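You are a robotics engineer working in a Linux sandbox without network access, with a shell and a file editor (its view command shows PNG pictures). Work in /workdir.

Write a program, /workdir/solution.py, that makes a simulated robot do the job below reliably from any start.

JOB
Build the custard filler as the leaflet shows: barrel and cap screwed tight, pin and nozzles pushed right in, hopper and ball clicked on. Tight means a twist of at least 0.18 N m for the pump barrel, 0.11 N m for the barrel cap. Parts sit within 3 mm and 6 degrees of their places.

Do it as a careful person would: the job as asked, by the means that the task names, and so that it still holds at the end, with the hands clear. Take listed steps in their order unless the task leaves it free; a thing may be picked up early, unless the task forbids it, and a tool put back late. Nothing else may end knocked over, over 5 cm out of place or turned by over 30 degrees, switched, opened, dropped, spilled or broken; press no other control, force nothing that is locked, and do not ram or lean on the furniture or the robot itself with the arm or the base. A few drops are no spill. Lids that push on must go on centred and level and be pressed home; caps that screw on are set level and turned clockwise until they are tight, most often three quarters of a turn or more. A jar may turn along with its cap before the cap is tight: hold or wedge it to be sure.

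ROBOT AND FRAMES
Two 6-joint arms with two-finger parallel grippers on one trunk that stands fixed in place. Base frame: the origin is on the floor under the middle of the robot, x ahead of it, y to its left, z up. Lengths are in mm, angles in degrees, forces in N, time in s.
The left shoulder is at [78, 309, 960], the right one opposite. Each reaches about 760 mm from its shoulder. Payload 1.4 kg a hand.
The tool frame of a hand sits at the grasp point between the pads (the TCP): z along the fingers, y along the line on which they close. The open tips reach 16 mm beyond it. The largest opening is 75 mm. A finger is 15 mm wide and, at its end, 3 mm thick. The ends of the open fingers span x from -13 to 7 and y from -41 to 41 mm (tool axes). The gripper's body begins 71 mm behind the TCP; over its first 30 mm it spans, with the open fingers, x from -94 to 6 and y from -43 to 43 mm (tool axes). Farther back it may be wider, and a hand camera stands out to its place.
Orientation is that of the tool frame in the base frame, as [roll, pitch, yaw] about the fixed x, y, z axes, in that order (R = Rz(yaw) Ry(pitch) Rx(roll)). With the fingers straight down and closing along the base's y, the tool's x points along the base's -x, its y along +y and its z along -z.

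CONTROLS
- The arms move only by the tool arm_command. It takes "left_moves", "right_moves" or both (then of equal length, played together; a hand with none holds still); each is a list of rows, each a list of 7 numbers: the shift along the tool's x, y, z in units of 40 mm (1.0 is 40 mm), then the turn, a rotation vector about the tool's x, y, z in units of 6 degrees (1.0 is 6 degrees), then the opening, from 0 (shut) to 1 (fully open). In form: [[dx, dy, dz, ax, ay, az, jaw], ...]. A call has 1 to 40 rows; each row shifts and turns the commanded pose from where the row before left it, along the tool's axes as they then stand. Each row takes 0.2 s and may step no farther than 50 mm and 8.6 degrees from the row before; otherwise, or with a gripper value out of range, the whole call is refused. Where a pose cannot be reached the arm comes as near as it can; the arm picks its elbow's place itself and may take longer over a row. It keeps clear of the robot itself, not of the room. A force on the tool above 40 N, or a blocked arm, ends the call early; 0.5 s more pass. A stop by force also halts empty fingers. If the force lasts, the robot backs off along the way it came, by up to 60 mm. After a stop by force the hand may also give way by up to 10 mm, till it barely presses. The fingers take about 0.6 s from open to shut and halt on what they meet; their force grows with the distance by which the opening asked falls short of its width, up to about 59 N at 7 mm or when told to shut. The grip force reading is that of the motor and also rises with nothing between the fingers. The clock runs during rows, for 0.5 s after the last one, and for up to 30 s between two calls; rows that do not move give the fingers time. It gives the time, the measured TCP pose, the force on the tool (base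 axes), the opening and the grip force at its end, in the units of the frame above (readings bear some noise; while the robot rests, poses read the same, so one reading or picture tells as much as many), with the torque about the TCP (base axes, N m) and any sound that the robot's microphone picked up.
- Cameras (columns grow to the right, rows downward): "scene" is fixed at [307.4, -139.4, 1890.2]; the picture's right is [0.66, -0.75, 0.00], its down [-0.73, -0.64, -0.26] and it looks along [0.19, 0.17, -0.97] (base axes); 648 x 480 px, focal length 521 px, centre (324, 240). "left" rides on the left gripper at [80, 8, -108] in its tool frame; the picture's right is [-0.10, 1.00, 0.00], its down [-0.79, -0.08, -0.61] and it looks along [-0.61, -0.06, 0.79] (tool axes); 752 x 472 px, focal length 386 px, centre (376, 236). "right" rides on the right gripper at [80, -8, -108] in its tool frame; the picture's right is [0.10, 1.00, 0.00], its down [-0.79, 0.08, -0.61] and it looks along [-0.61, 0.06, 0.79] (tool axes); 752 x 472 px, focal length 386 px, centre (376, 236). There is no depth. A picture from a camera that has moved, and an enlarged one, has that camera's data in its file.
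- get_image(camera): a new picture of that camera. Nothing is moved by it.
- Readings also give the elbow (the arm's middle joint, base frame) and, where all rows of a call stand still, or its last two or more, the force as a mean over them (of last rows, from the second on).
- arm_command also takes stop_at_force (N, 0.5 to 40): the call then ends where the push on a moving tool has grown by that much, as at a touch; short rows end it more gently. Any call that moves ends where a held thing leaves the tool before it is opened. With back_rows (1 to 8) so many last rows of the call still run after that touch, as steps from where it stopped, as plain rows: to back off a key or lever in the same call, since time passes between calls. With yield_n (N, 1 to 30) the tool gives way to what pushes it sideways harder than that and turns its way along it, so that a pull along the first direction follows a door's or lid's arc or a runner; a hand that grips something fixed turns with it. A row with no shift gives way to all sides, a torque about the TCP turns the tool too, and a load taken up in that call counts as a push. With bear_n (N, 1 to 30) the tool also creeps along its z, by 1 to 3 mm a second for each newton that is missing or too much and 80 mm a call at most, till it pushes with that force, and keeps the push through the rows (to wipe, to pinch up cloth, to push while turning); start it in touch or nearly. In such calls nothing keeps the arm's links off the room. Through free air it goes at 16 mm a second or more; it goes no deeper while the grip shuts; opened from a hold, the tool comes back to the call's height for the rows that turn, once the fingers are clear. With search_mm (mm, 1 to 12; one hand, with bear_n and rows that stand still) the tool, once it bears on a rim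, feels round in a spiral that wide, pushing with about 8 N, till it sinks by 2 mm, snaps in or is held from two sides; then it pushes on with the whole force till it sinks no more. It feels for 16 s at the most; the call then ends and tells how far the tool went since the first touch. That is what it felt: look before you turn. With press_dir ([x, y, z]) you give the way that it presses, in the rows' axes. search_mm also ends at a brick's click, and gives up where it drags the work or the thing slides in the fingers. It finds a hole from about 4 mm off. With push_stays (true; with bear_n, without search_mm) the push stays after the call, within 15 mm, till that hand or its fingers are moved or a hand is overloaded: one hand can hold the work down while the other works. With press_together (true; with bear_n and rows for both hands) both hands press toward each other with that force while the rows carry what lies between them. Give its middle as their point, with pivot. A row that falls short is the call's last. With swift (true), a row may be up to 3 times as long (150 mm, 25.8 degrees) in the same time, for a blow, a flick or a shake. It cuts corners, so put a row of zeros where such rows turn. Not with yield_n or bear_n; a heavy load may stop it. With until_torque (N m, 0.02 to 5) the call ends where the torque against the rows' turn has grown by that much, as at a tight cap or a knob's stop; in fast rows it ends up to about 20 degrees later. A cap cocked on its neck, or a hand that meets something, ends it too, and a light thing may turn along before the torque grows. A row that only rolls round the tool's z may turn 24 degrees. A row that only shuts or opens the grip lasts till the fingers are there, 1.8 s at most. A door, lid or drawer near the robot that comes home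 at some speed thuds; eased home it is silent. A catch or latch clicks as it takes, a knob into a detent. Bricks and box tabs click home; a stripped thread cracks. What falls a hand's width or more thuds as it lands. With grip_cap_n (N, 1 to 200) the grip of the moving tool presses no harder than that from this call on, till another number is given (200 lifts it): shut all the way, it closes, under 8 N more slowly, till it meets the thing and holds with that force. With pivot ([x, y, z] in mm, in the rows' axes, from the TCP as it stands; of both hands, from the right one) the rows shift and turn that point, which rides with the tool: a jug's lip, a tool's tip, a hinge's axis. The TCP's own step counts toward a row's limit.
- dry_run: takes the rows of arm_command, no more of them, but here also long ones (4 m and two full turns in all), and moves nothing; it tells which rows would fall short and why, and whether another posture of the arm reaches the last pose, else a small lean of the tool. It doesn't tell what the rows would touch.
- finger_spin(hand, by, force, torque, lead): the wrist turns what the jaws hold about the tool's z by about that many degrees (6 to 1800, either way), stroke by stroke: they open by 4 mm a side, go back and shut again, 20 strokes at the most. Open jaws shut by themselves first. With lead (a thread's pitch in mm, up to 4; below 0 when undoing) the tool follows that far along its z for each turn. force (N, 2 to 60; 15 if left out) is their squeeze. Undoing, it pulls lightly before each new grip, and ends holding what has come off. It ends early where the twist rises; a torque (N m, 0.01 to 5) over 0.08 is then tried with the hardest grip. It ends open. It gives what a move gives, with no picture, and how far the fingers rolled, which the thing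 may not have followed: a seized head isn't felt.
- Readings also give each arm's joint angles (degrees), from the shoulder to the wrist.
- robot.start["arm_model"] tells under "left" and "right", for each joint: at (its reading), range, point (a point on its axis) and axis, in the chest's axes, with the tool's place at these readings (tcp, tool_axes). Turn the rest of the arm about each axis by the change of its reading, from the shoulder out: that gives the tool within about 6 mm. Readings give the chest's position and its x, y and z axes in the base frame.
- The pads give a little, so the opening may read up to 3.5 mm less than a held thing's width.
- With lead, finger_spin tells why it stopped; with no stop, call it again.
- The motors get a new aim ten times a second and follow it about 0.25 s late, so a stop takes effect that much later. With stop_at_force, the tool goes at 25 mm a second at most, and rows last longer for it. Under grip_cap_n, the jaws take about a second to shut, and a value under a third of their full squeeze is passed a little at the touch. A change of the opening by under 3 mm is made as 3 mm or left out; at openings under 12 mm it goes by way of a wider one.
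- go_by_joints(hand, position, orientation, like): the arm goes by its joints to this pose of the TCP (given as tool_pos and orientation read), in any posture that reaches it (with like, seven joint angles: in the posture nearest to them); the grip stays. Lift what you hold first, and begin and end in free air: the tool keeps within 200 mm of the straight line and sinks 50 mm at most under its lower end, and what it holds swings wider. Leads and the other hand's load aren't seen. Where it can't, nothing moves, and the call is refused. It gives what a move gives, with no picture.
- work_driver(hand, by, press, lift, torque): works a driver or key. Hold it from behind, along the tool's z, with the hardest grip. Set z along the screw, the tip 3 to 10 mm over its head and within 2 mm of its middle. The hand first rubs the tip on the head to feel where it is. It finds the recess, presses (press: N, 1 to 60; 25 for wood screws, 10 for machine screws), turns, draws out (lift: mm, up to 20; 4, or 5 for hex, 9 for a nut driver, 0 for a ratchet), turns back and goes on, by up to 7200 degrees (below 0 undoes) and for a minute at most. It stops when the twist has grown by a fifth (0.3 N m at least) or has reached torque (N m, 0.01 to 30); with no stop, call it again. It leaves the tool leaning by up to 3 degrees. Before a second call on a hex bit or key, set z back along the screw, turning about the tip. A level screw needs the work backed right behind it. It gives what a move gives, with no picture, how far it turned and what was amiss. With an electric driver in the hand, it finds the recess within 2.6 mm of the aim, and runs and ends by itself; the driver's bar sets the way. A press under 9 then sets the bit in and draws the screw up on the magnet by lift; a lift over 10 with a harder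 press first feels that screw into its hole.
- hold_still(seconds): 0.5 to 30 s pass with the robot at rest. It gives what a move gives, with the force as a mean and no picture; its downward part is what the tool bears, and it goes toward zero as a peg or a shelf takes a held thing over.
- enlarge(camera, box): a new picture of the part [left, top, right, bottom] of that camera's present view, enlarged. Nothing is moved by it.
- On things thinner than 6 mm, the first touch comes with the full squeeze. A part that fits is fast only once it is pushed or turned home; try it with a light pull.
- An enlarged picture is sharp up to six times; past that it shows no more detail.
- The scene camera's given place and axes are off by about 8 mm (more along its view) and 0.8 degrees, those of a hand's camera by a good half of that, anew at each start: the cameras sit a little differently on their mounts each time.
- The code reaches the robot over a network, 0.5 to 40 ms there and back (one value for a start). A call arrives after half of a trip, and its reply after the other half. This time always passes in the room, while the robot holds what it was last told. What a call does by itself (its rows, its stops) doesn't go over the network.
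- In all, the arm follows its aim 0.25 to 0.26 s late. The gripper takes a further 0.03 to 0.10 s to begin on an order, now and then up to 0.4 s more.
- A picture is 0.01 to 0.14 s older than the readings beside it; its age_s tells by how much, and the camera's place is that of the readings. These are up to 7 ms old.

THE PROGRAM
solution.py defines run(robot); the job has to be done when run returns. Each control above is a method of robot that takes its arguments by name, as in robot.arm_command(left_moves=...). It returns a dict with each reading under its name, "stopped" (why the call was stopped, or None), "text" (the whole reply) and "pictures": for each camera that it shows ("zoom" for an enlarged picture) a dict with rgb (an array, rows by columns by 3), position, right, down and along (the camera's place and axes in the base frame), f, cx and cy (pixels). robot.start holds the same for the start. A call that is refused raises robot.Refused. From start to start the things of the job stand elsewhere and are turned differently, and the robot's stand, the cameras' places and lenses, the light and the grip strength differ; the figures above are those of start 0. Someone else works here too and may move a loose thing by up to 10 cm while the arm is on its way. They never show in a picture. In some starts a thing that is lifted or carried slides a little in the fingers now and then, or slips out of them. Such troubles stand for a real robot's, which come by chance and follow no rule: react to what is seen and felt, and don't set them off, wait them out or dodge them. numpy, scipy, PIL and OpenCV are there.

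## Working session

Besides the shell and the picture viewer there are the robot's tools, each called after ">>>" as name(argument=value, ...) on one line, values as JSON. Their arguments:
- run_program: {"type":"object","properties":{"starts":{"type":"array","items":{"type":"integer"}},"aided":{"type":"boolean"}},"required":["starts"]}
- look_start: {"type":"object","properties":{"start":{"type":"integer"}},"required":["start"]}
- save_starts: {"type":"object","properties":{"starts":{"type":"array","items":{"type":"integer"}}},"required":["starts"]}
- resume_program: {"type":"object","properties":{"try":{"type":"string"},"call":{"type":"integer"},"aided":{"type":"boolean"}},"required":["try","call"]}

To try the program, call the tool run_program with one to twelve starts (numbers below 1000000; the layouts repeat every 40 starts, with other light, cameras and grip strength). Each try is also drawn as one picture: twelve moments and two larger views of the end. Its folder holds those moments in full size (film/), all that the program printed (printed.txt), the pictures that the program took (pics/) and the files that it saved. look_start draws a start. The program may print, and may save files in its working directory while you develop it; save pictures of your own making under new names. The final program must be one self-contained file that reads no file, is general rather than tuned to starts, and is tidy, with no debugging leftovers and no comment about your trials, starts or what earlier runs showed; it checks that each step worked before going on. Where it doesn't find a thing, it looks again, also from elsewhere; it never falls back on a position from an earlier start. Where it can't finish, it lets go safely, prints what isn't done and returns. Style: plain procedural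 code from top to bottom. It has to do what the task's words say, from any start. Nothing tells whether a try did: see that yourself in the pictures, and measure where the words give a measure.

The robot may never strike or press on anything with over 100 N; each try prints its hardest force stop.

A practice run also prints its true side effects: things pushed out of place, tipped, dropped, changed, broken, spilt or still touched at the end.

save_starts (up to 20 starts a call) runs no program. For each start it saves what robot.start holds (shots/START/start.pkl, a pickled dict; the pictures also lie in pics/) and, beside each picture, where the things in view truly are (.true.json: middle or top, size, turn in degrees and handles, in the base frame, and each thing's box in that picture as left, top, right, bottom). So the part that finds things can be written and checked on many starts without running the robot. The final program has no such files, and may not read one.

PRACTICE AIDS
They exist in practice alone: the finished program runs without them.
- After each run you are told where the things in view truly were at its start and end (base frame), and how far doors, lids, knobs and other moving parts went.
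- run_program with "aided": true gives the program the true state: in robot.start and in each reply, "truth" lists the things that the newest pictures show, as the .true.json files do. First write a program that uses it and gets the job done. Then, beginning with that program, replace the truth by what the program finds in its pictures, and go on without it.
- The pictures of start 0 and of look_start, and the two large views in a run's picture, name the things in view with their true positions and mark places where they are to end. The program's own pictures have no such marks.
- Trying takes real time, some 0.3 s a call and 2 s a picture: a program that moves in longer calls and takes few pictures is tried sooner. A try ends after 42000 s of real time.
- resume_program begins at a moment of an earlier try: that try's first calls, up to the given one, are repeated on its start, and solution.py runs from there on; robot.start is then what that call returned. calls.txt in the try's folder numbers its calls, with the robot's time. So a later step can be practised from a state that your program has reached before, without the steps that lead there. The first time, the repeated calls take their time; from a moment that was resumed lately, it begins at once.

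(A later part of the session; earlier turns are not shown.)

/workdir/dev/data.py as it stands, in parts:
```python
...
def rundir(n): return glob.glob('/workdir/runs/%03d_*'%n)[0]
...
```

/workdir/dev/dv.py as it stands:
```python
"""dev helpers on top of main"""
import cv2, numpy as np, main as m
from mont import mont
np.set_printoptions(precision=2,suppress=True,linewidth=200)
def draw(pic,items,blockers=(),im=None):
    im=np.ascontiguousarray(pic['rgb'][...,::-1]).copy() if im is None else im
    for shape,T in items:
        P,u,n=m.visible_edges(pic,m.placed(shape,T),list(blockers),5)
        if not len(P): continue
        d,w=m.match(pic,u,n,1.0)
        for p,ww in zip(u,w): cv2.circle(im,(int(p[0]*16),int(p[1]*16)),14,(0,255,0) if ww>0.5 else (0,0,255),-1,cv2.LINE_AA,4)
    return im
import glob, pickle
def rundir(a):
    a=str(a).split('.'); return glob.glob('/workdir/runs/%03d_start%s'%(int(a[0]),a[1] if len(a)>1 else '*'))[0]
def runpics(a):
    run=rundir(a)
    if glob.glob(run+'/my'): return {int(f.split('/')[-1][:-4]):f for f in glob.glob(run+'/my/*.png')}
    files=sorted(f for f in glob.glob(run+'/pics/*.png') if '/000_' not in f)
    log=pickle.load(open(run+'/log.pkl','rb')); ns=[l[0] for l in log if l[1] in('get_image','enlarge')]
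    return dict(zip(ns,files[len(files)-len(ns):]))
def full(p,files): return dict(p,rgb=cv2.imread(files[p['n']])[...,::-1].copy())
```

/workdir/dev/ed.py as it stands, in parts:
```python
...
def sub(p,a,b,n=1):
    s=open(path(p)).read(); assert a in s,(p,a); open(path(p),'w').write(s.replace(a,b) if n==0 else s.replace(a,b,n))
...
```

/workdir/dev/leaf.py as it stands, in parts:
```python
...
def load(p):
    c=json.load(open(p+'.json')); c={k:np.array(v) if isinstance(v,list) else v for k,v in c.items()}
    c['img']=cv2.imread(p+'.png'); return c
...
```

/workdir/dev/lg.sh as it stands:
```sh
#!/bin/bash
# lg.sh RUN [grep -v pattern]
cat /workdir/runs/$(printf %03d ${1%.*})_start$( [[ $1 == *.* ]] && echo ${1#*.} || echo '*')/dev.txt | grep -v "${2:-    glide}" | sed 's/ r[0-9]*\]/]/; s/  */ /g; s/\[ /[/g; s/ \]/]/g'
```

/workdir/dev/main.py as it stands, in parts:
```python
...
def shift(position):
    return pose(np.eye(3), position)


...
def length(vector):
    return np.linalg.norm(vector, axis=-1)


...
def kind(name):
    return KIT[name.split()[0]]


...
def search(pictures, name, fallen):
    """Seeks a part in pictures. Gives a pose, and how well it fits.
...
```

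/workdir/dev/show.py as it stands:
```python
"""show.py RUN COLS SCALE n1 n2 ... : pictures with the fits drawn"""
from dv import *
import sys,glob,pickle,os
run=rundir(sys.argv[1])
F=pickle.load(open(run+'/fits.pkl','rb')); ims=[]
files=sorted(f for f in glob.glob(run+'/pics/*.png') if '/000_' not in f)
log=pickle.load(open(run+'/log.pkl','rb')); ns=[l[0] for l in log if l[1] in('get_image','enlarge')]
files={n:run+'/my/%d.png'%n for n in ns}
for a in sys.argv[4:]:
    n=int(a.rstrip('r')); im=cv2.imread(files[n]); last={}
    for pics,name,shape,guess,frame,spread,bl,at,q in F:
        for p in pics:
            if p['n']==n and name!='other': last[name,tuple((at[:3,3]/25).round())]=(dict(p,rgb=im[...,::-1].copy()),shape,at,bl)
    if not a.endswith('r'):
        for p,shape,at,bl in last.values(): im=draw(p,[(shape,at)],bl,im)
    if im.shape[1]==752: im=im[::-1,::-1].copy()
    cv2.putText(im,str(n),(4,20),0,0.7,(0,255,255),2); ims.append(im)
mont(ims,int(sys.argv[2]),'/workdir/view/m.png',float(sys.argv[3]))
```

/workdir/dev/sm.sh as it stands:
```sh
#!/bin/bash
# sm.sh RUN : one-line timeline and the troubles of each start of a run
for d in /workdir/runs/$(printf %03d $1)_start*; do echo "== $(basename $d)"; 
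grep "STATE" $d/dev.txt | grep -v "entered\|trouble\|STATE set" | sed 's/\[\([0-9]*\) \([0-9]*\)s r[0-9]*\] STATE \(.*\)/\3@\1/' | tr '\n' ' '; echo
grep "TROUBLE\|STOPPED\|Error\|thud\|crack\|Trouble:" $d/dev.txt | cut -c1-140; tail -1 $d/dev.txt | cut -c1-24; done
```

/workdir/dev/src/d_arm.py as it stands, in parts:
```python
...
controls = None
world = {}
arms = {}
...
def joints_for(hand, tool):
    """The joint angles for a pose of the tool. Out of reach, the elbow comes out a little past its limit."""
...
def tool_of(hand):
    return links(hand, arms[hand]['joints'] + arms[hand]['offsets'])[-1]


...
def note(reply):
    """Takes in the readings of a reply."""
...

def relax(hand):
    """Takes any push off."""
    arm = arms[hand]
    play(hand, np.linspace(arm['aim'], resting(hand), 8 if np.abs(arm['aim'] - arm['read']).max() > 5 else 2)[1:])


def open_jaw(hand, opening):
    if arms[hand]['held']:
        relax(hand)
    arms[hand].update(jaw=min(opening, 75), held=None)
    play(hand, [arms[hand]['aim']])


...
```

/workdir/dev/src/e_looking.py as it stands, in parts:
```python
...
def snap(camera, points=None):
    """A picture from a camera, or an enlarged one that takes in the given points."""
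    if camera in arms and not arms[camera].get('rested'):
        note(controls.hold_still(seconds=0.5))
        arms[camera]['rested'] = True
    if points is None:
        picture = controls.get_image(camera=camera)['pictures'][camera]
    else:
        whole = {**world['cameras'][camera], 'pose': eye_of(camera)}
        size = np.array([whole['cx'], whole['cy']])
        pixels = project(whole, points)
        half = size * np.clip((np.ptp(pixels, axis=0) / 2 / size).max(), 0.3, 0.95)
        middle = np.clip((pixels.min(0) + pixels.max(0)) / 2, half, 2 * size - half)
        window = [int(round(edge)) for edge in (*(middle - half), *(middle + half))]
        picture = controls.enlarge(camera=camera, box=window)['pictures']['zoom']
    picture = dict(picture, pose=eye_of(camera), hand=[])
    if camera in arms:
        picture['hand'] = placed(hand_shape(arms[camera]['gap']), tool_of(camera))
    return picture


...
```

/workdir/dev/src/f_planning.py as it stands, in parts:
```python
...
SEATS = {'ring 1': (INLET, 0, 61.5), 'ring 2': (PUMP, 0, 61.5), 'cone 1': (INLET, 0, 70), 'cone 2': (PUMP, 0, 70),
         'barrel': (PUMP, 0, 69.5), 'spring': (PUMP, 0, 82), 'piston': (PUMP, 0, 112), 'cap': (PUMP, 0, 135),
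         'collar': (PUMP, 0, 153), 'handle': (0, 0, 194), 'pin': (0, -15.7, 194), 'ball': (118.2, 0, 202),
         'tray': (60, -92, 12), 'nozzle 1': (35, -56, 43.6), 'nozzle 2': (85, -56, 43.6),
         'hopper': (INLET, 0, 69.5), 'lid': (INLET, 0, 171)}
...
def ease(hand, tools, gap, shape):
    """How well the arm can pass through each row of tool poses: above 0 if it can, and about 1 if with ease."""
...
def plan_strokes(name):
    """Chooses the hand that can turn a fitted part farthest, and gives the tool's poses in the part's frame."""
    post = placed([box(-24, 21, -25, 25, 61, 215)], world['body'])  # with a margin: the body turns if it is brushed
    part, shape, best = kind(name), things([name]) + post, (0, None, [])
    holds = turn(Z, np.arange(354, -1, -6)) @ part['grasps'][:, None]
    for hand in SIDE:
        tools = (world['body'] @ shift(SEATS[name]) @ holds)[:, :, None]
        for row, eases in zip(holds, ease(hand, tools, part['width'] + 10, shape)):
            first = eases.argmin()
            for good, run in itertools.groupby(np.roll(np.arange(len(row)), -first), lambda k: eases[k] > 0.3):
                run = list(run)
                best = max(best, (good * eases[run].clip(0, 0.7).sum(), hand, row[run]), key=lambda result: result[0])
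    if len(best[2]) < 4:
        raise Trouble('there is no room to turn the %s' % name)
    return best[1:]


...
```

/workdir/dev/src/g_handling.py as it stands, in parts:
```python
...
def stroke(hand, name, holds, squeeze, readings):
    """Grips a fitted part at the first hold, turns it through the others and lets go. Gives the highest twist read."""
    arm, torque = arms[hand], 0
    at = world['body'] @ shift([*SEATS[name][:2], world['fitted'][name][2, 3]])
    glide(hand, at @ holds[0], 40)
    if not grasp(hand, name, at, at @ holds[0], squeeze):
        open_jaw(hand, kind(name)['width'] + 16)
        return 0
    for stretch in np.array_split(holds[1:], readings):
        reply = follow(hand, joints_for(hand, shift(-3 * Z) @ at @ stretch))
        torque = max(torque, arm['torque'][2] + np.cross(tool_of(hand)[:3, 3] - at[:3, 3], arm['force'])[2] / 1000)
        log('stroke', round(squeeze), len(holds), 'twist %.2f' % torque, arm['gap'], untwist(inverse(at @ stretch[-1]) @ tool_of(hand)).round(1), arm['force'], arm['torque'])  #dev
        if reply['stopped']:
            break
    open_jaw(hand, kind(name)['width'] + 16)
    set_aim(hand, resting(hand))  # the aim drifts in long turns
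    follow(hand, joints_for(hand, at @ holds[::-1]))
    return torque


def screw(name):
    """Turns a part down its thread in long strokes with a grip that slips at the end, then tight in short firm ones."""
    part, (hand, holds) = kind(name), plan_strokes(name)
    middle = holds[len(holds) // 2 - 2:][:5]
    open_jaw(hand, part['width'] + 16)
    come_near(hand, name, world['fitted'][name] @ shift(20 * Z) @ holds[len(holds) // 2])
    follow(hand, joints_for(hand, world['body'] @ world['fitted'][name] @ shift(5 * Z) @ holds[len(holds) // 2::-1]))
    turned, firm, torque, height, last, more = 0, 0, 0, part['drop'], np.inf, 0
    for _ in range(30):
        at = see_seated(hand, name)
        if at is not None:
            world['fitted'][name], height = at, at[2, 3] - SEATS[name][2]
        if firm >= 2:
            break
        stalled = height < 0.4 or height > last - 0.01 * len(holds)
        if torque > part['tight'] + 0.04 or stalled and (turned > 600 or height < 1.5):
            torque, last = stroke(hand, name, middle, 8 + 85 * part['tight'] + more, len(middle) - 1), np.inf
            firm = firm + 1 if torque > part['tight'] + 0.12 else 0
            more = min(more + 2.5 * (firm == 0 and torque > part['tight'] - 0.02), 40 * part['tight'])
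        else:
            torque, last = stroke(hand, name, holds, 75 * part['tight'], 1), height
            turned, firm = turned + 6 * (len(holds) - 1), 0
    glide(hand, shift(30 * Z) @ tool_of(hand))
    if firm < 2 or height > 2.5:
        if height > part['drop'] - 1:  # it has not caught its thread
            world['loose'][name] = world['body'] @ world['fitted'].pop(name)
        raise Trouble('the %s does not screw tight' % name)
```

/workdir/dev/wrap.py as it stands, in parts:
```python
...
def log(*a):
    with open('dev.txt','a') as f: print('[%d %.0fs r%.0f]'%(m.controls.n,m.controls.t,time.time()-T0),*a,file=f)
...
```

```bash
cd /workdir/dev; ./sm.sh 90 | cut -c1-200 | head -50;  ./lg.sh 90.87 cat | awk -F'[][ ]' '$2>=480' | grep -v "fit \|runup\|trim\|glide\|search" | cut -c1-150 | head -100
```

```text
== 090_start85
ready@92 ring 1@132 ring 2@183 cone 1@219 cone 2@268 barrel@460 spring@499 piston@545 cap@731 collar@775 handle@819 pin@931 ball@980 tray@1066 nozzle 1@1139 nozzle 2@1208 hopper@1256 lid@1308 
[1311 1599s r3410]     g
== 090_start87
ready@75 ring 1@131 ring 2@176 cone 1@216 cone 2@255 barrel@461 spring@505 piston@543 
[644 856s r1269] STOPPED stopped in row 1 (right hand): the force on the tool passed its limit at 40 N (the readings are from after the stop
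[708 963s r1427] SOUND heard: thud, thud
[756 1043s r1521] STOPPED stopped in row 1 (right hand): the force on the tool passed its limit at 40 N (the readings are from after the sto
[855 1211s r1679] TROUBLE the cap does not screw tight 
[1103 1543s r2028] TROUBLE the cap is out of reach 
[1114 1554s r2040] TROUBLE the cap is out of reach 
[1125 1565s r2052] TROUBLE the cap is out of reach 
[1136 1576s r2063] TROUBLE the cap is out of reach 
[1147 1588s r2075] TROUBLE the cap is out of reach 
[1150 1591s r2078]     g
== 090_start88
ready@76 ring 1@132 ring 2@213 cone 1@254 cone 2@295 barrel@476 spring@516 piston@562 cap@774 collar@822 handle@865 pin@994 ball@1051 tray@1099 nozzle 1@1173 nozzle 2@1246 hopper@1295 lid@1346 
[878 1092s r1716] STOPPED stopped in row 4 (right hand): the held thing left the tool; the commanded pose is now the measured one
[1349 1670s r3449]     g
== 090_start89
ready@75 ring 1@121 ring 2@166 cone 1@203 cone 2@246 barrel@438 spring@479 piston@535 cap@742 collar@782 handle@832 pin@956 ball@1020 tray@1158 nozzle 1@1231 nozzle 2@1308 hopper@1354 lid@1404 
[1091 1319s r2504] TROUBLE the tray does not sit right 
[1407 1692s r3587]     g
[480 655s] look spring [23.6 -42.7 101.9 -0.4 -1. 0.4] [-0. 0.2 0.4] verr 
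[486 660s] look spring [2.2 -0.5 68.1 -0.7 -0.1 -0.2] [0.1 0.4 0.1] verr 
[491 664s] look spring [0.8 0.8 76.2 0.3 0. -0.1] [-0. 0.6 -0.1] verr 
[495 670s] dip 0.0 [0.9 -1.7 52.1 -2.4 -0.8 0.3]
[498 671s] look spring [0.3 -1.1 53.7 -2.3 -0.6 0.3] [0. 0.4 0.3] verr 
[498 671s] STATE entered spring
[499 673s] feed 48 [0.5 0.9 50.3 -0. -0. -0.1] [2.6 1.5 0.]
[505 677s] look spring [0. 0.4 0.3] 
[505 677s] SEATED spring 0.57 [0.6 0.4 -2.7 -1.8 1.6 0.] verr 
[505 677s] STATE spring
[505 677s] grasp piston right tilt 50 3.29 True
[515 692s] pick miss [0.6 -0.4 1.1 -0. 0.1 0.2]
[517 695s] gap 11.0 for 12 [0.4 -0.3 0. -0.1 0.3 0.1]
[520 697s] pinch piston [0.2 -0.9 -1.5]
[524 704s] look piston [20.9 -43.2 70.1 -1. -0.8 -0.4] [-0.2 1.2 -0.3] verr 
[530 709s] look piston [-0.3 -0.7 41.4 -0.5 -0.7 -0.2] [-0.4 1.4 -0.6] verr 
[532 712s] dip 0 [-0. -1.7 24.2 -2.2 -1.2 -0.2]
[535 713s] look piston [0. -0.8 23.9 -2.2 -1.5 -0.2] [-0.2 0.8 -0.2] verr 
[535 713s] STATE entered piston
[536 715s] feed 9.9 [0.1 -0.5 11. -0.2 0.1 -0.3] [1.8 0.5 0.1]
[537 716s] feed 1 [-0.5 -0.8 0.1 -0.2 0.1 0.2] [-1.1 -0.2 0.2]
[543 720s] look piston [-0.2 0.8 -0.2] 
[543 720s] SEATED piston 0.7 [0. -1.1 0.1 -0.5 -0.2 -0.] verr 
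[543 720s] STATE piston
[543 720s] grasp cap left tilt 22 1.22 False
[554 739s] pick miss [-0.5 -1.1 -0.4 0.1 0.1 0.]
[556 742s] gap 55.2 for 55.5 [-1.4 -0.7 -0.6 0. -0. 0.1]
[559 744s] pinch cap [-0.2 1. 0.]
[564 752s] grasp cap right tilt 34 3.22 True
[575 771s] pick miss [-0.2 0.2 0.3 -0.1 -0.1 0.1]
[577 774s] gap 54.5 for 55.5 [-2.8 0.3 -0.6 -0.1 -0.4 0.1]
[580 776s] pinch cap [0.5 2.8 1.1]
[584 783s] look cap [31.8 -32.5 77.6 -0.1 -0. -0.2] [-0.3 -0.3 0.1] verr 
[590 788s] look cap [1.5 -0.8 42.9 -0.3 -0.8 -0.4] [-0.9 -0.1 -0.] verr 
[593 793s] dip 0.0 [0.2 0.3 26.7 -2.3 -0.9 -0.1]
[596 794s] look cap [-0.2 0.3 28.1 -2.2 -0.7 -0.1] [-1.1 0.4 -0.3] verr 
[596 794s] STATE entered cap
[597 796s] feed 13.8 [-0. 1. 15. -0. 0. 0.1] [4.7 1.1 0.1]
[598 797s] feed 5 [0.3 -0.3 6.4 -0.2 0. 0.] [2.1 1.1 1.7]
[604 801s] look cap [0. 0. 0.] 
[604 801s] SEATED cap 0.54 [0.6 -0.3 6.2 -0.6 -0.9 0.] verr 
[604 801s] STATE set cap
[609 806s] look cap [0. 0. 0.] 
[614 811s] look cap [0. 0. 0.] 
[614 811s] SEATED cap 0.69 [-0.6 0.2 6.6 0.1 -0.3 -0.] verr 
[615 813s] pick miss [-0.3 -6.2 -1.5 1.1 0.8 -1.]
[617 819s] gap 39.8 for 55.5 [-9.1 -5.8 -2.7 1.3 -1. -0.6]
[622 822s] look cap [0. 0. 0.] 
[622 822s] SEATED cap 0.31 [-3.7 -3. 15.4 -0.7 -12.3 -0.1] verr 
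[623 824s] pick miss [-2.2 -19.3 0.6 2.9 -0.5 -4.3]
[625 828s] gap 58.1 for 55.5 [-2. -23.5 3.2 3.5 -1.5 -2.8]
[626 832s] stroke 8 15 twist 0.00 58.1 [-28.5 0.6 2.1 0. -4.2 0.5] [2.3 -0.4 2.7] [-0.03 0.03 -0.01]
[633 839s] look cap [0. 0. 0.] 
[633 839s] SEATED cap 0.51 [-1.2 -11.1 39.7 0.4 9.8 1.5] verr 
[634 842s] pick miss [-6.7 -34.8 -6.4 6.8 1.1 -8.7]
[636 848s] gap 0.0 for 55.5 [0.6 -38. -1.3 6.9 1.1 -8.7]
[641 851s] look cap [0. 0. 0.] 
[641 851s] SEATED cap 0.26 [-0.9 -1. 29. 4.2 -3.7 -0.] verr 
[642 854s] pick miss [-6.6 -36.9 -4.6 8.2 -0. -11.]
[644 856s] STOPPED stopped in row 1 (right hand): the force on the tool passed its limit at 40 N (the readings are from after the stop); the commanded
[644 856s] gap 60.7 for 55.5 [8.7 -35.4 9.4 7. -1.7 -9.]
[649 861s] look cap [0. 0. 0.] 
[649 861s] SEATED cap 0.43 [2. -8. 32.2 -1.3 0.5 0.1] verr 
[650 864s] pick miss [-12.7 -39.6 -8.4 8.1 -0.6 -11.4]
[652 870s] gap 0.0 for 55.5 [-8.9 -41.7 -6.9 8.3 -0.1 -11.7]
[657 873s] look cap [0. 0. 0.] 
[657 873s] SEATED cap 0.3 [3.2 -6. 36.5 5.3 -4.4 -0.6] verr 
[658 876s] pick miss [-2.1 -31.4 -1.3 7. -0. -9.6]
[660 883s] gap 0.0 for 55.5 [-6.9 -36. -5.3 8.2 0.2 -11.5]
[665 886s] look cap [0. 0. 0.] 
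[665 886s] SEATED cap 0.28 [3.2 -4.7 22.1 0.1 -13.2 0.2] verr 
[666 889s] pick miss [-6.2 -36.8 -3.6 7.9 -0.2 -11.1]
[668 895s] gap 0.0 for 55.5 [-13.6 -38. -9.1 8.8 -0.2 -12.5]
[673 898s] look cap [0. 0. 0.] 
[673 898s] SEATED cap 0.3 [0.3 5.2 24.4 0.3 -13.3 -0.2] verr 
[674 902s] pick miss [-0.4 -36.9 0.3 7. -0.1 -9.4]
[676 908s] gap 0.0 for 55.5 [-1.8 -38.4 -1.2 7.3 0. -9.9]
[681 911s] look cap [0. 0. 0.] 
[681 911s] SEATED cap 0.23 [5. -1.7 34. 2.3 -2.3 0.2] verr 
[682 916s] pick miss [-10. -2.2 -6.5 1. -0.8 -1.6]
[684 921s] gap 0.0 for 55.5 [-13.3 -3.3 -8.9 1.4 -1. -2.5]
[689 924s] look cap [0. 0. 0.] 
[689 924s] SEATED cap 0.34 [1.8 -6.7 17.3 -26.6 -7.4 1.3] verr 
[690 929s] pick miss [-13.8 -36.4 -12.6 6.8 0.6 -9.7]
[692 935s] gap 0.0 for 55.5 [-29. -41.6 -23.4 8.6 0.6 -12.6]
[697 938s] look cap [0. 0. 0.] 
[697 938s] SEATED cap 0.21 [6.7 -1. 44.8 0.3 -8.6 0.2] verr 
[698 944s] pick miss [-8.9 -2.4 -5.7 0.8 -1. -1.7]
[700 950s] gap 0.0 for 55.5 [-12.6 -4.7 -7.5 1.4 -1.4 -2.6]
[705 952s] look cap [0. 0. 0.] 
[705 952s] SEATED cap 0.36 [-1.2 -1.2 13.5 -25.8 -6.4 0.9] verr 
[706 957s] pick miss [-12.4 -35.9 -8.2 6.5 0.4 -9.7]
[708 963s] SOUND heard: thud, thud
[708 963s] gap 0.0 for 55.5 [-28.5 -45. -19.7 9. 0.4 -13.6]
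[713 966s] look cap [0. 0. 0.] 
[713 966s] SEATED cap 0.24 [-7.1 -2.2 42. 1.6 -11.3 0.3] verr 
[714 971s] pick miss [-9. -2.5 -5.4 1. -0.8 -1.7]
[716 977s] gap 0.0 for 55.5 [-12.1 -4.4 -6.8 1.5 -1.2 -2.8]
[721 980s] look cap [0. 0. 0.] 
[721 980s] SEATED cap 0.37 [1.7 1.1 -9.5 -0.8 0.6 0.] verr 
```

```bash
cd /workdir/dev; ./lg.sh 90.87 cat | awk -F'[][ ]' '$2>=600 && $2<=636' | cut -c1-170; python3 show.py 90.87 3 0.6 608 613 614 621 622 632
```

```text
[601 800s] glide [0. -0.7 -5.7 6.4 0. 0.] err [0.01 -0.25 0.92 -0.3 0.01 -0.02] aim-read [-0.04 -1.63 0.28 -0.09 -0.02 -0.03] 
[604 801s] fit body [603] q 0.60 d [-0.6 0.4 1.6 -0.1 -0.1 0.]
[604 801s] fit body [603, 604] q 0.62 d [0.9 -0.5 -0.3 0.1 0.2 -0.]
[604 801s] look cap [0. 0. 0.] 
[604 801s] fit cap [604] q 0.54 d [0.4 -0.2 3.2 -0.6 -0.9 0.]
[604 801s] SEATED cap 0.54 [0.6 -0.3 6.2 -0.6 -0.9 0.] verr 
[604 801s] STATE set cap
[609 806s] fit body [608] q 0.57 d [-1.3 0.5 -0.4 0. -0.2 0.1]
[609 806s] fit body [608, 609] q 0.65 d [1.2 -0.5 0.3 -0.1 0. -0.]
[609 806s] look cap [0. 0. 0.] 
[614 811s] fit body [613] q 0.27 d [-1.6 -2.7 -3. 0.9 -0.2 0.3]
[614 811s] fit body [613, 614] q 0.22 d [-0.1 0.5 -0.4 -0.1 -0.1 0.1]
[614 811s] fit body [613] q 0.46 d [0.1 9.8 12.6 1.9 0.7 -0.5]
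[614 811s] fit body [613, 614] q 0.46 d [-0. -0.6 0.1 0.1 -0. -0.2]
[614 811s] fit body [613] q 0.46 d [0.1 9.8 12.7 1.9 0.6 -0.5]
[614 811s] fit body [613, 614] q 0.47 d [-0. -0.4 -0.1 0.1 -0. -0.1]
[614 811s] look cap [0. 0. 0.] 
[614 811s] fit cap [614] q 0.69 d [-0.7 0.2 3.7 0.1 -0.3 -0.]
[614 811s] SEATED cap 0.69 [-0.6 0.2 6.6 0.1 -0.3 -0.] verr 
[615 813s] glide [-0.3 -1.6 1.4 2.2 -1.4 -0.4] err [-0.09 -0.06 0.69 1.33 -0.86 -0.65] aim-read [-0.32 -1.44 1.27 1.54 -1.16 -0.96] 
[615 813s] pick miss [-0.3 -6.2 -1.5 1.1 0.8 -1.]
[617 819s] gap 39.8 for 55.5 [-9.1 -5.8 -2.7 1.3 -1. -0.6]
[622 822s] fit body [621] q 0.30 d [-4.3 -5.5 -2.7 -0.4 -0.7 0.6]
[622 822s] fit body [621, 622] q 0.29 d [-0.8 0.2 -0. -0.1 -0.3 0.1]
[622 822s] fit body [621] q 0.44 d [4.3 -3.5 -11.9 -2.1 0.3 0.4]
[622 822s] fit body [621, 622] q 0.50 d [-0.1 -0.2 0.4 -0.1 -0.2 -0.2]
[622 822s] look cap [0. 0. 0.] 
[622 822s] fit cap [622] q 0.22 d [-0.9 0.3 1.1 -4.6 1.3 -0.]
[622 822s] fit cap [622] q 0.24 d [-3.1 -1.7 12.8 0.1 1.5 -0.]
[622 822s] fit cap [622] q 0.19 d [-0.7 5.9 -14.7 -4.6 -5.6 -0.2]
[622 822s] fit cap [622] q 0.15 d [-0.1 1.9 14.7 14.9 0.4 -0.1]
[622 822s] fit cap [622] q 0.22 d [-1.4 5.8 -24.2 -0.7 3.2 -0.2]
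[622 822s] fit cap [622] q 0.31 d [-3.5 -2.8 -1.6 -0.7 4.7 0.]
[622 822s] SEATED cap 0.31 [-3.7 -3. 15.4 -0.7 -12.3 -0.1] verr 
[623 824s] glide [-0.6 2.1 0.6 4.3 0.9 -3.] err [-0.06 -0.56 0.99 4.76 0.53 0.05] aim-read [-0.29 0.18 1.57 4.97 0.91 -0.26] 
[623 824s] pick miss [-2.2 -19.3 0.6 2.9 -0.5 -4.3]
[625 828s] gap 58.1 for 55.5 [-2. -23.5 3.2 3.5 -1.5 -2.8]
[626 832s] stroke 8 15 twist 0.00 58.1 [-28.5 0.6 2.1 0. -4.2 0.5] [2.3 -0.4 2.7] [-0.03 0.03 -0.01]
[633 839s] fit body [632] q 0.29 d [-3.5 1.6 0.5 0.2 -0.1 -0.3]
[633 839s] fit body [632, 633] q 0.25 d [-0.2 0.4 0.3 -0.1 -0.1 -0.2]
[633 839s] fit body [632] q 0.49 d [-3.6 4.2 12.5 2.5 -0. -0.]
[633 839s] fit body [632, 633] q 0.45 d [-1.4 -1.1 -1.6 0. 0.2 -0.3]
[633 839s] fit body [632] q 0.50 d [-4.9 4.3 13.6 2.7 -0.4 0.3]
[633 839s] fit body [632, 633] q 0.45 d [-0.9 -1.1 -2.4 -0.1 0.4 -0.4]
[633 839s] look cap [0. 0. 0.] 
[633 839s] fit cap [633] q 0.17 d [-3.4 2.3 -1.9 0.1 -0.8 -0.1]
[633 839s] fit cap [633] q 0.27 d [0.2 -0.6 21.6 -0.9 9.5 0.]
[633 839s] fit cap [633] q 0.51 d [0.3 -1.7 22.7 -16.6 9.9 0.1]
[633 839s] fit cap [633] q 0.27 d [-4.1 1.5 -5.8 -6.7 -3.9 -0.1]
[633 839s] fit cap [633] q 0.25 d [-3.4 1.6 3.5 0.4 -6.9 -0.1]
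[633 839s] fit cap [633] q 0.24 d [6.7 -0.4 27.9 -5.4 14. 0.2]
[633 839s] SEATED cap 0.51 [-1.2 -11.1 39.7 0.4 9.8 1.5] verr 
[634 842s] glide [0.6 -2.1 -5.7 9.1 0.3 1.9] err [-0.12 0.61 0.71 10.25 -1.32 -0.77] aim-read [0.11 -0.76 0.07 10.46 -0.94 -0.46] 
[634 842s] pick miss [-6.7 -34.8 -6.4 6.8 1.1 -8.7]
[636 848s] gap 0.0 for 55.5 [0.6 -38. -1.3 6.9 1.1 -8.7]
```

View /workdir/view/m.png

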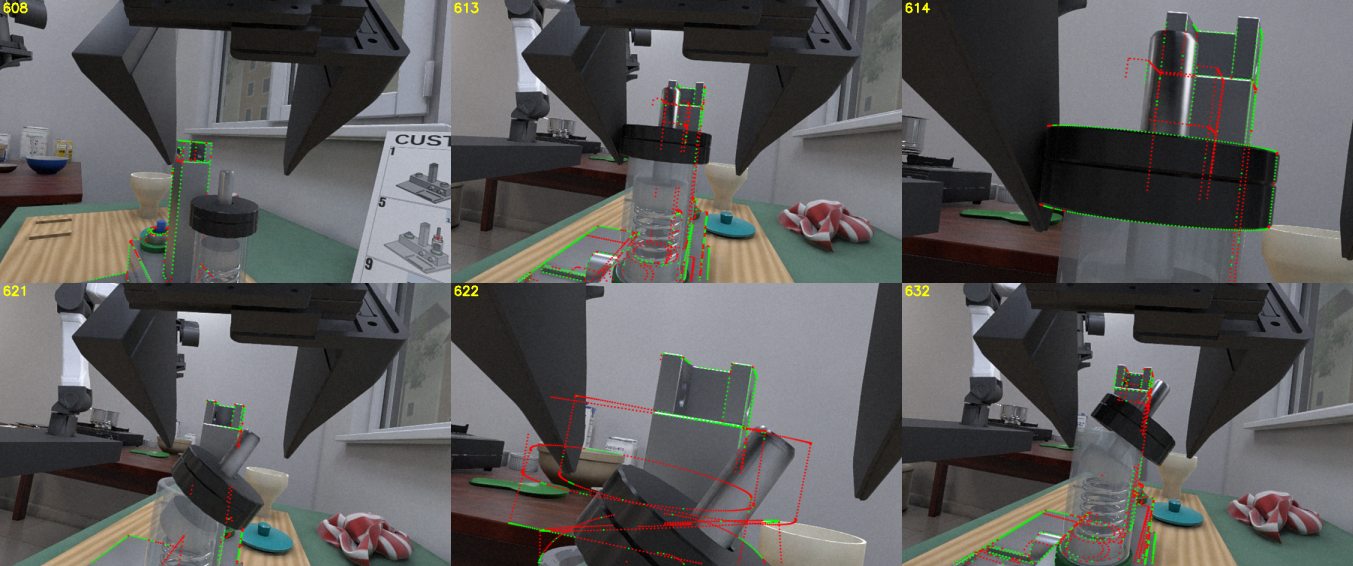

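```bash
cd /workdir/dev; cat wrap.py | head -70; cat > t64.py <<'E'
import pickle,dv,numpy as np,sys
L=pickle.load(open(dv.rundir('90.87')+'/log.pkl','rb'))
for l in L:
    if 604<=l[0]<=618: print(l[0],l[1],str(l[2])[:80] if 0 else '',{k[6:]:v for k,v in l[3].items() if k in('right_joint angles','right_force','right_ft_torque','right_tool_pos','right_finger_gap')} if isinstance(l[3],dict) else str(l[3:])[:200])
E
python3 t64.py
```

```text
"""dev wrapper: logs calls, draws fits, saves state for resuming"""
import os, sys, pickle, time, traceback, glob, json
import numpy as np, cv2
import main as m, dv
class Rob:
    def __init__(s,robot,n=0): s.r=robot; s.start=robot.start; s.Refused=robot.Refused; s.n=n; s.t=robot.start.get('time',0); s.log=[]; s.truth=robot.start.get('truth')
    def __getattr__(s,name):
        def f(**k):
            r=getattr(s.r,name)(**k)
            if name!='dry_run': s.n+=1
            s.t=r.get('time',s.t)
            if r.get('truth'): s.truth=r['truth']
            if r.get('stopped'): log('STOPPED',r['stopped'])
            for l in r.get('text','').split('\n'):
                if any(w in l for w in ('sound','hear','click','thud','crack','leant')): log('SOUND',l)
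            for p in r.get('pictures',{}).values():
                p['n']=s.n
                if name in('get_image','enlarge'): os.makedirs('my',exist_ok=True); cv2.imwrite('my/%d.png'%s.n,p['rgb'][...,::-1],[cv2.IMWRITE_PNG_COMPRESSION,1])
            s.log.append((s.n,name,k,{a:b for a,b in r.items() if a!='pictures'}))
            return r
        return f
T0=time.time()
def log(*a):
    with open('dev.txt','a') as f: print('[%d %.0fs r%.0f]'%(m.controls.n,m.controls.t,time.time()-T0),*a,file=f)
def name_of(shape):
    return 'body' if shape is m.BODY else next((k for k,v in m.KIT.items() if v['shape'] is shape),'other')
def pretty(T): return m.untwist(T).round(1)
FITS=[]; quiet=[0]
def hook():
    fit=m.fit
    def fit2(pictures,shape,guess,frame,spread,blockers=()):
        at,q=fit(pictures,shape,guess,frame,spread,blockers)
        if not quiet[0]:
            log('  fit',name_of(shape),[p.get('n') for p in pictures],'q %.2f'%q,'d',m.untwist(m.inverse(frame)@at@m.inverse(guess)@frame).round(1))
            FITS.append(([{k:v for k,v in p.items() if k in('n','f','cx','cy','pose','hand')} for p in pictures],name_of(shape),shape,guess,frame,spread,blockers,at,q))
        return at,q
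    m.fit=fit2
    for fn in ('search','find_body'):
        def w(f,fn):
            def g(*a,**k):
                quiet[0]+=1
                try: r=f(*a,**k)
                finally: quiet[0]-=1
                log(' ',fn,a[1:2],'%.2f'%r[1],None if r[0] is None else pretty(m.inverse(m.world.get('board',np.eye(4)))@r[0]))
                if a and r[0] is not None and r[1]>0.5: FITS.append(([{k:v for k,v in p.items() if k in('n','f','cx','cy','pose','hand')} for p in a[0]],a[1],m.kind(a[1])['shape'],r[0],r[0],None,m.things([a[1]]),r[0],r[1]))
                return r
            return g
        setattr(m,fn,w(getattr(m,fn),fn))
    m.log=log; m.save=save; m.truth=truth; m.pretty=pretty
def save(tag):
    w={k:v for k,v in m.world.items() if k!='cameras'}; w['cameras']={c:{a:b for a,b in p.items() if a!='rgb'} for c,p in m.world['cameras'].items()}
    pickle.dump((w,m.arms),open('state_%d.pkl'%m.controls.n,'wb')); log('STATE',tag)
def truth(*names):
    t={}
    for x in m.controls.truth or []: t.setdefault(x['name'],[]).append(x)
    if 'filler body' not in t: return
    b=t['filler body'][0]; B=m.shift(b['centre'])@m.turn(m.Z,b['yaw'])@m.shift([-2.5,45,-103])
    key={'tray':'drip','lid':'hopper top','ball':'ball'}
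    names=[key.get(n.split()[0],n.split()[0]) for n in names]
    log('TRUTH body',b['centre'],b['yaw'],b['tilt'],[(x['name'],(m.carried(m.inverse(B),x['centre'])).round().astype(int).tolist(),round(x['yaw']-b['yaw']),x['tilt']) for n in t for x in t[n] if n!='filler body' and abs(m.carried(m.inverse(B),x['centre'])[0])<140 and (not names or any(w in n for w in names))])
def begin(robot,resume=None):
    m.controls=Rob(robot,resume[1] if resume else 0); hook()
    if resume:
        w,a=pickle.load(open(glob.glob('/workdir/runs/%03d_start%s/state_%d.pkl'%(resume[0],resume[2] if len(resume)>2 else '*',resume[1]))[0],'rb')); m.world.update(at_work=True,snaps=0,clicked=set(),cradles=[],body_lost=False,done=list(w['fitted']),body_in_scene=w['board']); m.world.update(w); m.arms.update(a); [(x.setdefault('stays',[]),x.setdefault('lean',np.eye(4))) for x in a.values()]; m.world['body']=m.twist(m.untwist(m.world['body']))
def end():
    pickle.dump(FITS,open('fits.pkl','wb')); pickle.dump(m.controls.log,open('log.pkl','wb'))
def guarded(f):
    try: f()
    except Exception: log(traceback.format_exc()); print(traceback.format_exc()[-200:])
    finally: end()
604 enlarge  {}
605 arm_command  {'tool_pos': [560.9, -123.5, 960.3], 'force': [3.0, 0.5, 0.2], 'ft_torque': [0.03, -0.01, 0.01], 'finger_gap': 71.5, 'joint angles': [16.6, 34.0, 0.0, 70.3, 38.9, 75.1, -22.4]}
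606 arm_command  {'tool_pos': [526.5, -169.9, 969.7], 'force': [1.5, 0.3, 0.5], 'ft_torque': [0.0, 0.07, -0.03], 'finger_gap': 71.5, 'joint angles': [6.0, 17.1, 0.0, 101.3, 15.1, 52.9, -34.3]}
607 hold_still  {'tool_pos': [526.4, -169.9, 969.6], 'force': [2.5, 0.8, -0.3], 'ft_torque': [-0.02, 0.03, -0.02], 'finger_gap': 71.5, 'joint angles': [6.0, 17.1, 0.0, 101.3, 15.0, 52.9, -34.3]}
608 get_image  {}
609 enlarge  {}
610 arm_command  {'tool_pos': [552.0, -130.8, 944.7], 'force': [-3.1, 0.3, -0.4], 'ft_torque': [0.0, 0.05, 0.04], 'finger_gap': 71.5, 'joint angles': [10.8, 25.2, 0.0, 96.3, 10.3, 56.2, -30.4]}
611 arm_command  {'tool_pos': [576.1, -133.2, 928.6], 'force': [-6.7, 1.2, -1.4], 'ft_torque': [0.01, -0.25, 0.01], 'finger_gap': 71.5, 'joint angles': [6.4, 61.5, 0.0, 31.3, 78.3, 36.0, -90.1]}
612 hold_still  {'tool_pos': [579.7, -133.7, 921.8], 'force': [-19.2, -1.5, -2.8], 'ft_torque': [0.08, -1.06, 0.15], 'finger_gap': 72.2, 'joint angles': [6.3, 62.1, 0.0, 31.9, 76.6, 36.0, -89.0]}
613 get_image  {}
614 enlarge  {}
615 arm_command  {'tool_pos': [575.8, -135.0, 932.2], 'force': [-5.8, 1.1, -1.0], 'ft_torque': [0.02, -0.19, -0.05], 'finger_gap': 71.5, 'joint angles': [6.0, 60.6, 0.0, 32.6, 77.5, 35.5, -88.7]}
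616 arm_command  {'tool_pos': [586.9, -133.6, 946.9], 'force': [-5.7, -0.2, 0.3], 'ft_torque': [0.01, -0.2, -0.01], 'finger_gap': 71.5, 'joint angles': [6.1, 60.4, 0.0, 30.3, 76.2, 35.5, -89.0]}
617 arm_command  {'tool_pos': [574.1, -130.4, 940.2], 'force': [1.0, 0.0, 2.1], 'ft_torque': [0.03, 0.08, -0.02], 'finger_gap': 39.8, 'joint angles': [6.1, 60.1, 0.0, 32.6, 77.5, 33.7, -87.9]}
618 arm_command  {'tool_pos': [576.6, -128.7, 941.5], 'force': [-9.8, -0.1, -1.6], 'ft_torque': [0.02, -0.26, 0.04], 'finger_gap': 40.3, 'joint angles': [6.1, 60.2, 0.0, 32.3, 76.6, 33.3, -86.4]}
```

```bash
cd /workdir/dev; cat > t65.py <<'E'
import pickle,dv,numpy as np,sys,glob,st,main as m
st.load('90.87',604); print(m.arms['right']['offsets'].round(1), m.arms['left']['offsets'].round(1))
R=[]
for d in sorted(glob.glob('/workdir/runs/08[2389]_*')+glob.glob('/workdir/runs/090_*')):
    try: L=pickle.load(open(d+'/log.pkl','rb'))
    except: continue
    for a,b in zip(L,L[1:]):
        if b[1]=='hold_still' and a[1]=='arm_command':
            for h in ('left','right'):
                if h+'_moves' in a[2]:
                    R.append((b[3][h+'_joint angles'][3],np.linalg.norm(np.subtract(a[3][h+'_tool_pos'],b[3][h+'_tool_pos'])),d[-11:],b[0],b[3][h+'_joint angles']))
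e=np.array([r[0] for r in R]); v=np.array([r[1] for r in R])
for lo,hi in zip([0,30,32,34,36,38,40,43,46,50,60,80],[30,32,34,36,38,40,43,46,50,60,80,180]):
    k=(e>=lo)&(e<hi)
    if k.any(): print(lo,hi,k.sum(),np.percentile(v[k],[50,90,100]).round(1))
for r in sorted(R,key=lambda r:-r[1])[:14]: print(r)
E
python3 t65.py
```

```text
[-1.3  0.4  0.3  3.6  1.   0.7] [ 2.2  0.2 -0.4 -0.5  2.1 -3.8]
0 30 13 [0.1 2.1 3.8]
30 32 8 [ 3.6 10.2 10.8]
32 34 1 [0.4 0.4 0.4]
34 36 10 [0.8 3.4 6.4]
36 38 12 [1.4 3.4 3.7]
38 40 21 [0.4 2.6 4.3]
40 43 38 [0.3 2.6 5.8]
43 46 68 [0.2 3.3 5.9]
46 50 91 [0.1 0.7 4.9]
50 60 245 [0.1 0.5 2.2]
60 80 1173 [0.1 0.3 3.9]
80 180 3071 [0.1 0.2 3.5]
(31.5, np.float64(10.835589508651491), '090_start87', 631, [5.3, 62.8, 0.0, 31.5, 76.4, 34.1, -90.9])
(30.4, np.float64(9.891915891272088), '090_start87', 323, [7.4, 64.4, 0.0, 30.4, 75.7, 38.3, -88.1])
(31.9, np.float64(7.710382610480565), '090_start87', 612, [6.3, 62.1, 0.0, 31.9, 76.6, 36.0, -89.0])
(35.0, np.float64(6.360031446463169), '082_start26', 668, [17.6, 63.6, 0.0, 35.0, 59.1, 41.9, -52.2])
(45.5, np.float64(5.906775770248949), '082_start21', 663, [15.8, 56.7, 0.0, 45.5, 60.2, 33.0, -78.7])
(40.9, np.float64(5.815496539419465), '090_start89', 294, [16.4, 60.6, 0.0, 40.9, 60.3, 38.4, -63.5])
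(45.1, np.float64(5.2488093888042675), '090_start87', 419, [6.0, 58.5, 0.0, 45.1, 71.6, 34.9, -90.3])
(49.9, np.float64(4.908156476723249), '083_start20', 292, [17.2, 55.6, 0.0, 49.9, 55.4, 38.6, -68.1])
(45.2, np.float64(4.39772668545924), '090_start87', 386, [5.9, 58.3, 0.0, 45.2, 71.8, 34.9, -90.2])
(38.7, np.float64(4.31161222746207), '082_start27', 643, [23.3, 60.1, 0.0, 38.7, 61.8, 37.9, -63.1])
(30.9, np.float64(4.167733196834948), '090_start87', 671, [6.1, 57.9, 0.0, 30.9, 69.8, 35.0, -90.0])
(47.7, np.float64(3.972404813208251), '083_start20', 577, [17.1, 54.4, 0.0, 47.7, 58.6, 38.3, -68.1])
(67.9, np.float64(3.9370039370059056), '090_start85', 206, [20.2, 45.6, 0.0, 67.9, 38.5, 95.8, 11.8])
(45.6, np.float64(3.906404996924919), '090_start87', 397, [6.0, 57.9, 0.0, 45.6, 71.2, 35.0, -89.7])
```

```bash
cd /workdir/dev; cat > t66.py <<'E'
import glob,re,numpy as np
for d in sorted(glob.glob('/workdir/runs/08[2389]_*')+glob.glob('/workdir/runs/090_*')):
    t=re.sub(r' +',' ',open(d+'/dev.txt').read()); out=[]; on=False; n=0
    for l in t.split('\n'):
        if 'STATE set' in l: on=True
        elif 'STATE' in l: on=False
        elif on and 'SEATED' in l:
            k=re.search(r'SEATED (\w+) ([\d.]+) \[(.*?)\]',l); n+=1
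            if not k: out.append('none'); continue
            e=np.array(k[3].split(),float)
            if float(k[2])<0.4 or np.hypot(*e[:2])>3 or np.hypot(*e[3:5])>4: out.append((k[1],k[2],e[:5].tolist()))
        elif on and 'pick miss' in l:
            e=np.array(re.search(r'miss \[(.*?)\]',l)[1].split(),float)
            if abs(e[1])>3.5 or np.linalg.norm(e[:3])>6: out.append(('miss',e[:3].tolist()))
        elif on and ' gap ' in l:
            k=re.search(r'gap ([\d.]+) for ([\d.]+)',l)
            if abs(float(k[1])-float(k[2])+0.75)>3.7: out.append(('gap',k[1]))
    print(d[-11:],n,str(out)[:300])
E
python3 t66.py
```

```text
082_start20 0 []
082_start21 24 [('cap', '0.61', [-4.0, -0.2, 0.2, -1.2, -0.5])]
082_start22 20 [('cap', '0.69', [-3.2, 0.1, 0.9, 0.6, -1.5])]
082_start23 0 []
082_start24 0 []
082_start25 0 []
082_start26 26 [('miss', [6.4, 1.0, 2.7]), ('cap', '0.57', [-3.3, 0.7, 5.9, 0.3, -2.2]), ('miss', [4.2, -0.1, 4.9]), ('miss', [6.3, -0.7, 4.4]), ('miss', [5.6, 0.4, 4.7]), ('miss', [5.8, 1.0, 4.0]), ('miss', [5.6, 1.0, 4.5]), ('miss', [5.7, 0.4, 4.9]), ('miss', [5.1, 0.3, 4.3]), ('cap', '0.73', [-3.6, -1.2, 2.0, -
082_start27 24 [('miss', [8.5, 0.8, 4.8]), ('miss', [5.6, 0.5, 2.7])]
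083_start20 25 [('miss', [5.4, -0.7, 3.0])]
083_start23 28 [('miss', [8.5, -0.5, 1.2])]
083_start24 22 [('miss', [-1.5, -3.7, -1.3])]
083_start25 27 [('cap', '0.56', [-3.2, 1.5, 4.0, 0.1, -3.2])]
088_start62 22 [('cap', '0.61', [-3.7, 0.1, 1.8, 1.0, -1.8]), ('cap', '0.69', [-3.8, 0.1, 1.3, 0.8, -1.8]), ('cap', '0.54', [-3.4, 0.3, 0.3, 0.8, -1.2])]
088_start64 21 [('miss', [-2.5, -3.7, -2.2])]
088_start84 21 [('miss', [0.7, -4.0, -1.3]), ('miss', [-1.0, -3.6, -2.2]), ('miss', [0.6, -3.6, -1.7]), ('cap', '0.66', [-1.1, 2.8, 2.9, 0.3, -0.6])]
088_start97 22 [('cap', '0.64', [3.2, 0.5, -1.4, -0.4, -0.2]), ('cap', '0.65', [3.0, 0.6, -1.6, -0.4, -0.0]), ('cap', '0.66', [3.1, 0.6, -1.9, -0.4, -0.0]), ('cap', '0.64', [3.0, 0.4, -1.8, -0.4, -0.1])]
089_start80 25 []
089_start82 25 []
089_start83 24 [('miss', [7.0, 2.4, 3.3]), ('cap', '0.64', [3.3, -0.3, 4.1, -0.4, -0.1]), ('miss', [-4.1, -2.5, -4.4]), ('miss', [3.3, 3.7, 1.2])]
089_start97 20 []
090_start85 25 [('cap', '0.64', [-3.3, 0.8, 2.0, -0.7, -0.6])]
090_start87 43 [('miss', [-6.0, 1.5, -2.4]), ('gap', '0.0'), ('barrel', '0.57', [-3.3, -0.6, 7.9, -0.0, -0.7]), ('barrel', '0.5', [-3.0, -0.6, 1.7, 0.2, 0.5]), ('miss', [-0.3, -6.2, -1.5]), ('gap', '39.8'), ('cap', '0.31', [-3.7, -3.0, 15.4, -0.7, -12.3]), ('miss', [-2.2, -19.3, 0.6]), ('cap', '0.51', [-1.2, -11.1
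090_start88 25 [('miss', [4.8, 0.6, 4.5]), ('miss', [5.1, 2.7, 4.4])]
090_start89 26 [('miss', [0.6, 3.6, 2.1]), ('miss', [-4.7, -2.8, -2.6]), ('cap', '0.57', [-3.2, 1.1, 2.2, 0.1, -3.0]), ('cap', '0.7', [-3.6, -0.7, 1.4, 0.1, -0.1])]
```

```bash
cd /workdir/dev; cat > t67.py <<'E'
import st, main as m, numpy as np, glob, re
for d in sorted(glob.glob('/workdir/runs/08[389]_*')+glob.glob('/workdir/runs/090_*')):
    r='%d.%s'%(int(d.split('/')[-1][:3]),d.split('start')[1]); out=[]
    for n,name in re.findall(r'\[(\d+) .*STATE set (\w+)',open(d+'/dev.txt').read()):
        st.load(r,int(n)); hand,holds=m.plan_strokes(name)
        j=m.joints_for(hand,m.shift(11*m.Z)@m.world['body']@m.shift(m.SEATS[name])@holds)
        out.append((name,hand,len(holds),int(j[:,2].min()),int(np.degrees(np.arccos(-holds[0][2,2])))))
    print(r,out)
E
python3 t67.py > /tmp/a.txt; cat > e2.py <<'E'
from ed import sub
sub('f_planning.py','''        for row, eases in zip(holds, ease(hand, tools, part['width'] + 10, shape)):
''','''        steady = joints_for(hand, shift(11 * Z) @ tools)[..., 0, 2] > 46  # a stretched arm swings after each stroke
        for row, eases in zip(holds, steady * ease(hand, tools, part['width'] + 10, shape)):
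''')
sub('e_looking.py','''        note(controls.hold_still(seconds=0.5))
        arms[camera]['rested'] = True
''','''        come_to_rest(camera)
''')
sub('d_arm.py','''def relax(hand):''','''def come_to_rest(hand):
    """Gives the arm time to stop swinging."""
    for _ in range(6):
        before = tool_of(hand)
        note(controls.hold_still(seconds=0.5))
        if length((tool_of(hand) - before)[:3, 3]) < 1:
            break
    arms[hand]['rested'] = True


def relax(hand):''')
sub('g_handling.py','''lets go. Gives the highest twist read."""
    arm, torque''','''lets go.

    Gives the highest twist read, or -1 if the fingers missed the part.
    """
    arm, torque''')
sub('g_handling.py','''        open_jaw(hand, kind(name)['width'] + 16)
        return 0''','''        open_jaw(hand, kind(name)['width'] + 16)
        return -1''')
sub('g_handling.py','''        if at is not None:
            world['fitted'][name], height = at, at[2, 3] - SEATS[name][2]
        if firm >= 2:
            break''','''        seen = at is not None and length(at[:2, 3] - SEATS[name][:2]) < 7
        if seen:
            world['fitted'][name], height = at, at[2, 3] - SEATS[name][2]
        if firm >= 2 or torque < 0 and not seen:
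            break''')
E
python3 e2.py; python3 build.py; python3 t67.py | paste /tmp/a.txt - | sed "s/'//g"
```

```text
83.20 [(barrel, right, 15, 50, 54), (cap, right, 15, 48, 54)]	83.20 [(barrel, right, 15, 50, 54), (cap, right, 15, 48, 54)]
83.23 [(barrel, right, 14, 44, 54), (cap, right, 14, 42, 54)]	83.23 [(barrel, right, 13, 57, 54), (cap, right, 13, 56, 54)]
83.24 [(barrel, right, 18, 103, 54), (cap, right, 17, 98, 45)]	83.24 [(barrel, right, 18, 103, 54), (cap, right, 17, 98, 45)]
83.25 [(barrel, right, 14, 41, 54), (cap, right, 14, 38, 54)]	83.25 [(barrel, right, 13, 56, 54), (cap, right, 13, 54, 54)]
88.62 [(barrel, right, 18, 99, 54), (cap, right, 18, 96, 54)]	88.62 [(barrel, right, 18, 99, 54), (cap, right, 18, 96, 54)]
88.64 [(barrel, right, 18, 103, 54), (cap, right, 18, 100, 54)]	88.64 [(barrel, right, 18, 103, 54), (cap, right, 18, 100, 54)]
88.84 [(barrel, right, 18, 102, 54), (cap, right, 18, 100, 54)]	88.84 [(barrel, right, 18, 102, 54), (cap, right, 18, 100, 54)]
88.97 [(barrel, right, 19, 101, 54), (cap, right, 19, 100, 54)]	88.97 [(barrel, right, 19, 101, 54), (cap, right, 19, 100, 54)]
89.80 [(barrel, right, 15, 36, 54), (cap, right, 14, 50, 54)]	89.80 [(barrel, right, 14, 53, 54), (cap, right, 14, 50, 54)]
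89.82 [(barrel, right, 14, 46, 54), (cap, right, 14, 40, 54)]	89.82 [(barrel, right, 14, 46, 54), (cap, right, 13, 55, 54)]
89.83 [(barrel, right, 15, 35, 54), (cap, right, 15, 32, 54)]	89.83 [(barrel, right, 14, 52, 54), (cap, right, 14, 51, 54)]
89.97 [(barrel, right, 19, 101, 54), (cap, right, 19, 102, 54)]	89.97 [(barrel, right, 19, 101, 54), (cap, right, 19, 102, 54)]
90.85 [(barrel, right, 14, 48, 54), (cap, right, 14, 47, 54)]	90.85 [(barrel, right, 14, 48, 54), (cap, right, 14, 47, 54)]
90.87 [(barrel, right, 15, 42, 54), (cap, right, 15, 37, 54)]	90.87 [(barrel, right, 14, 58, 54), (cap, right, 14, 54, 54)]
90.88 [(barrel, right, 15, 33, 54), (cap, right, 14, 47, 54)]	90.88 [(barrel, right, 14, 52, 54), (cap, right, 14, 47, 54)]
90.89 [(barrel, right, 14, 41, 54), (cap, right, 14, 38, 54)]	90.89 [(barrel, right, 13, 56, 54), (cap, right, 13, 54, 54)]
```

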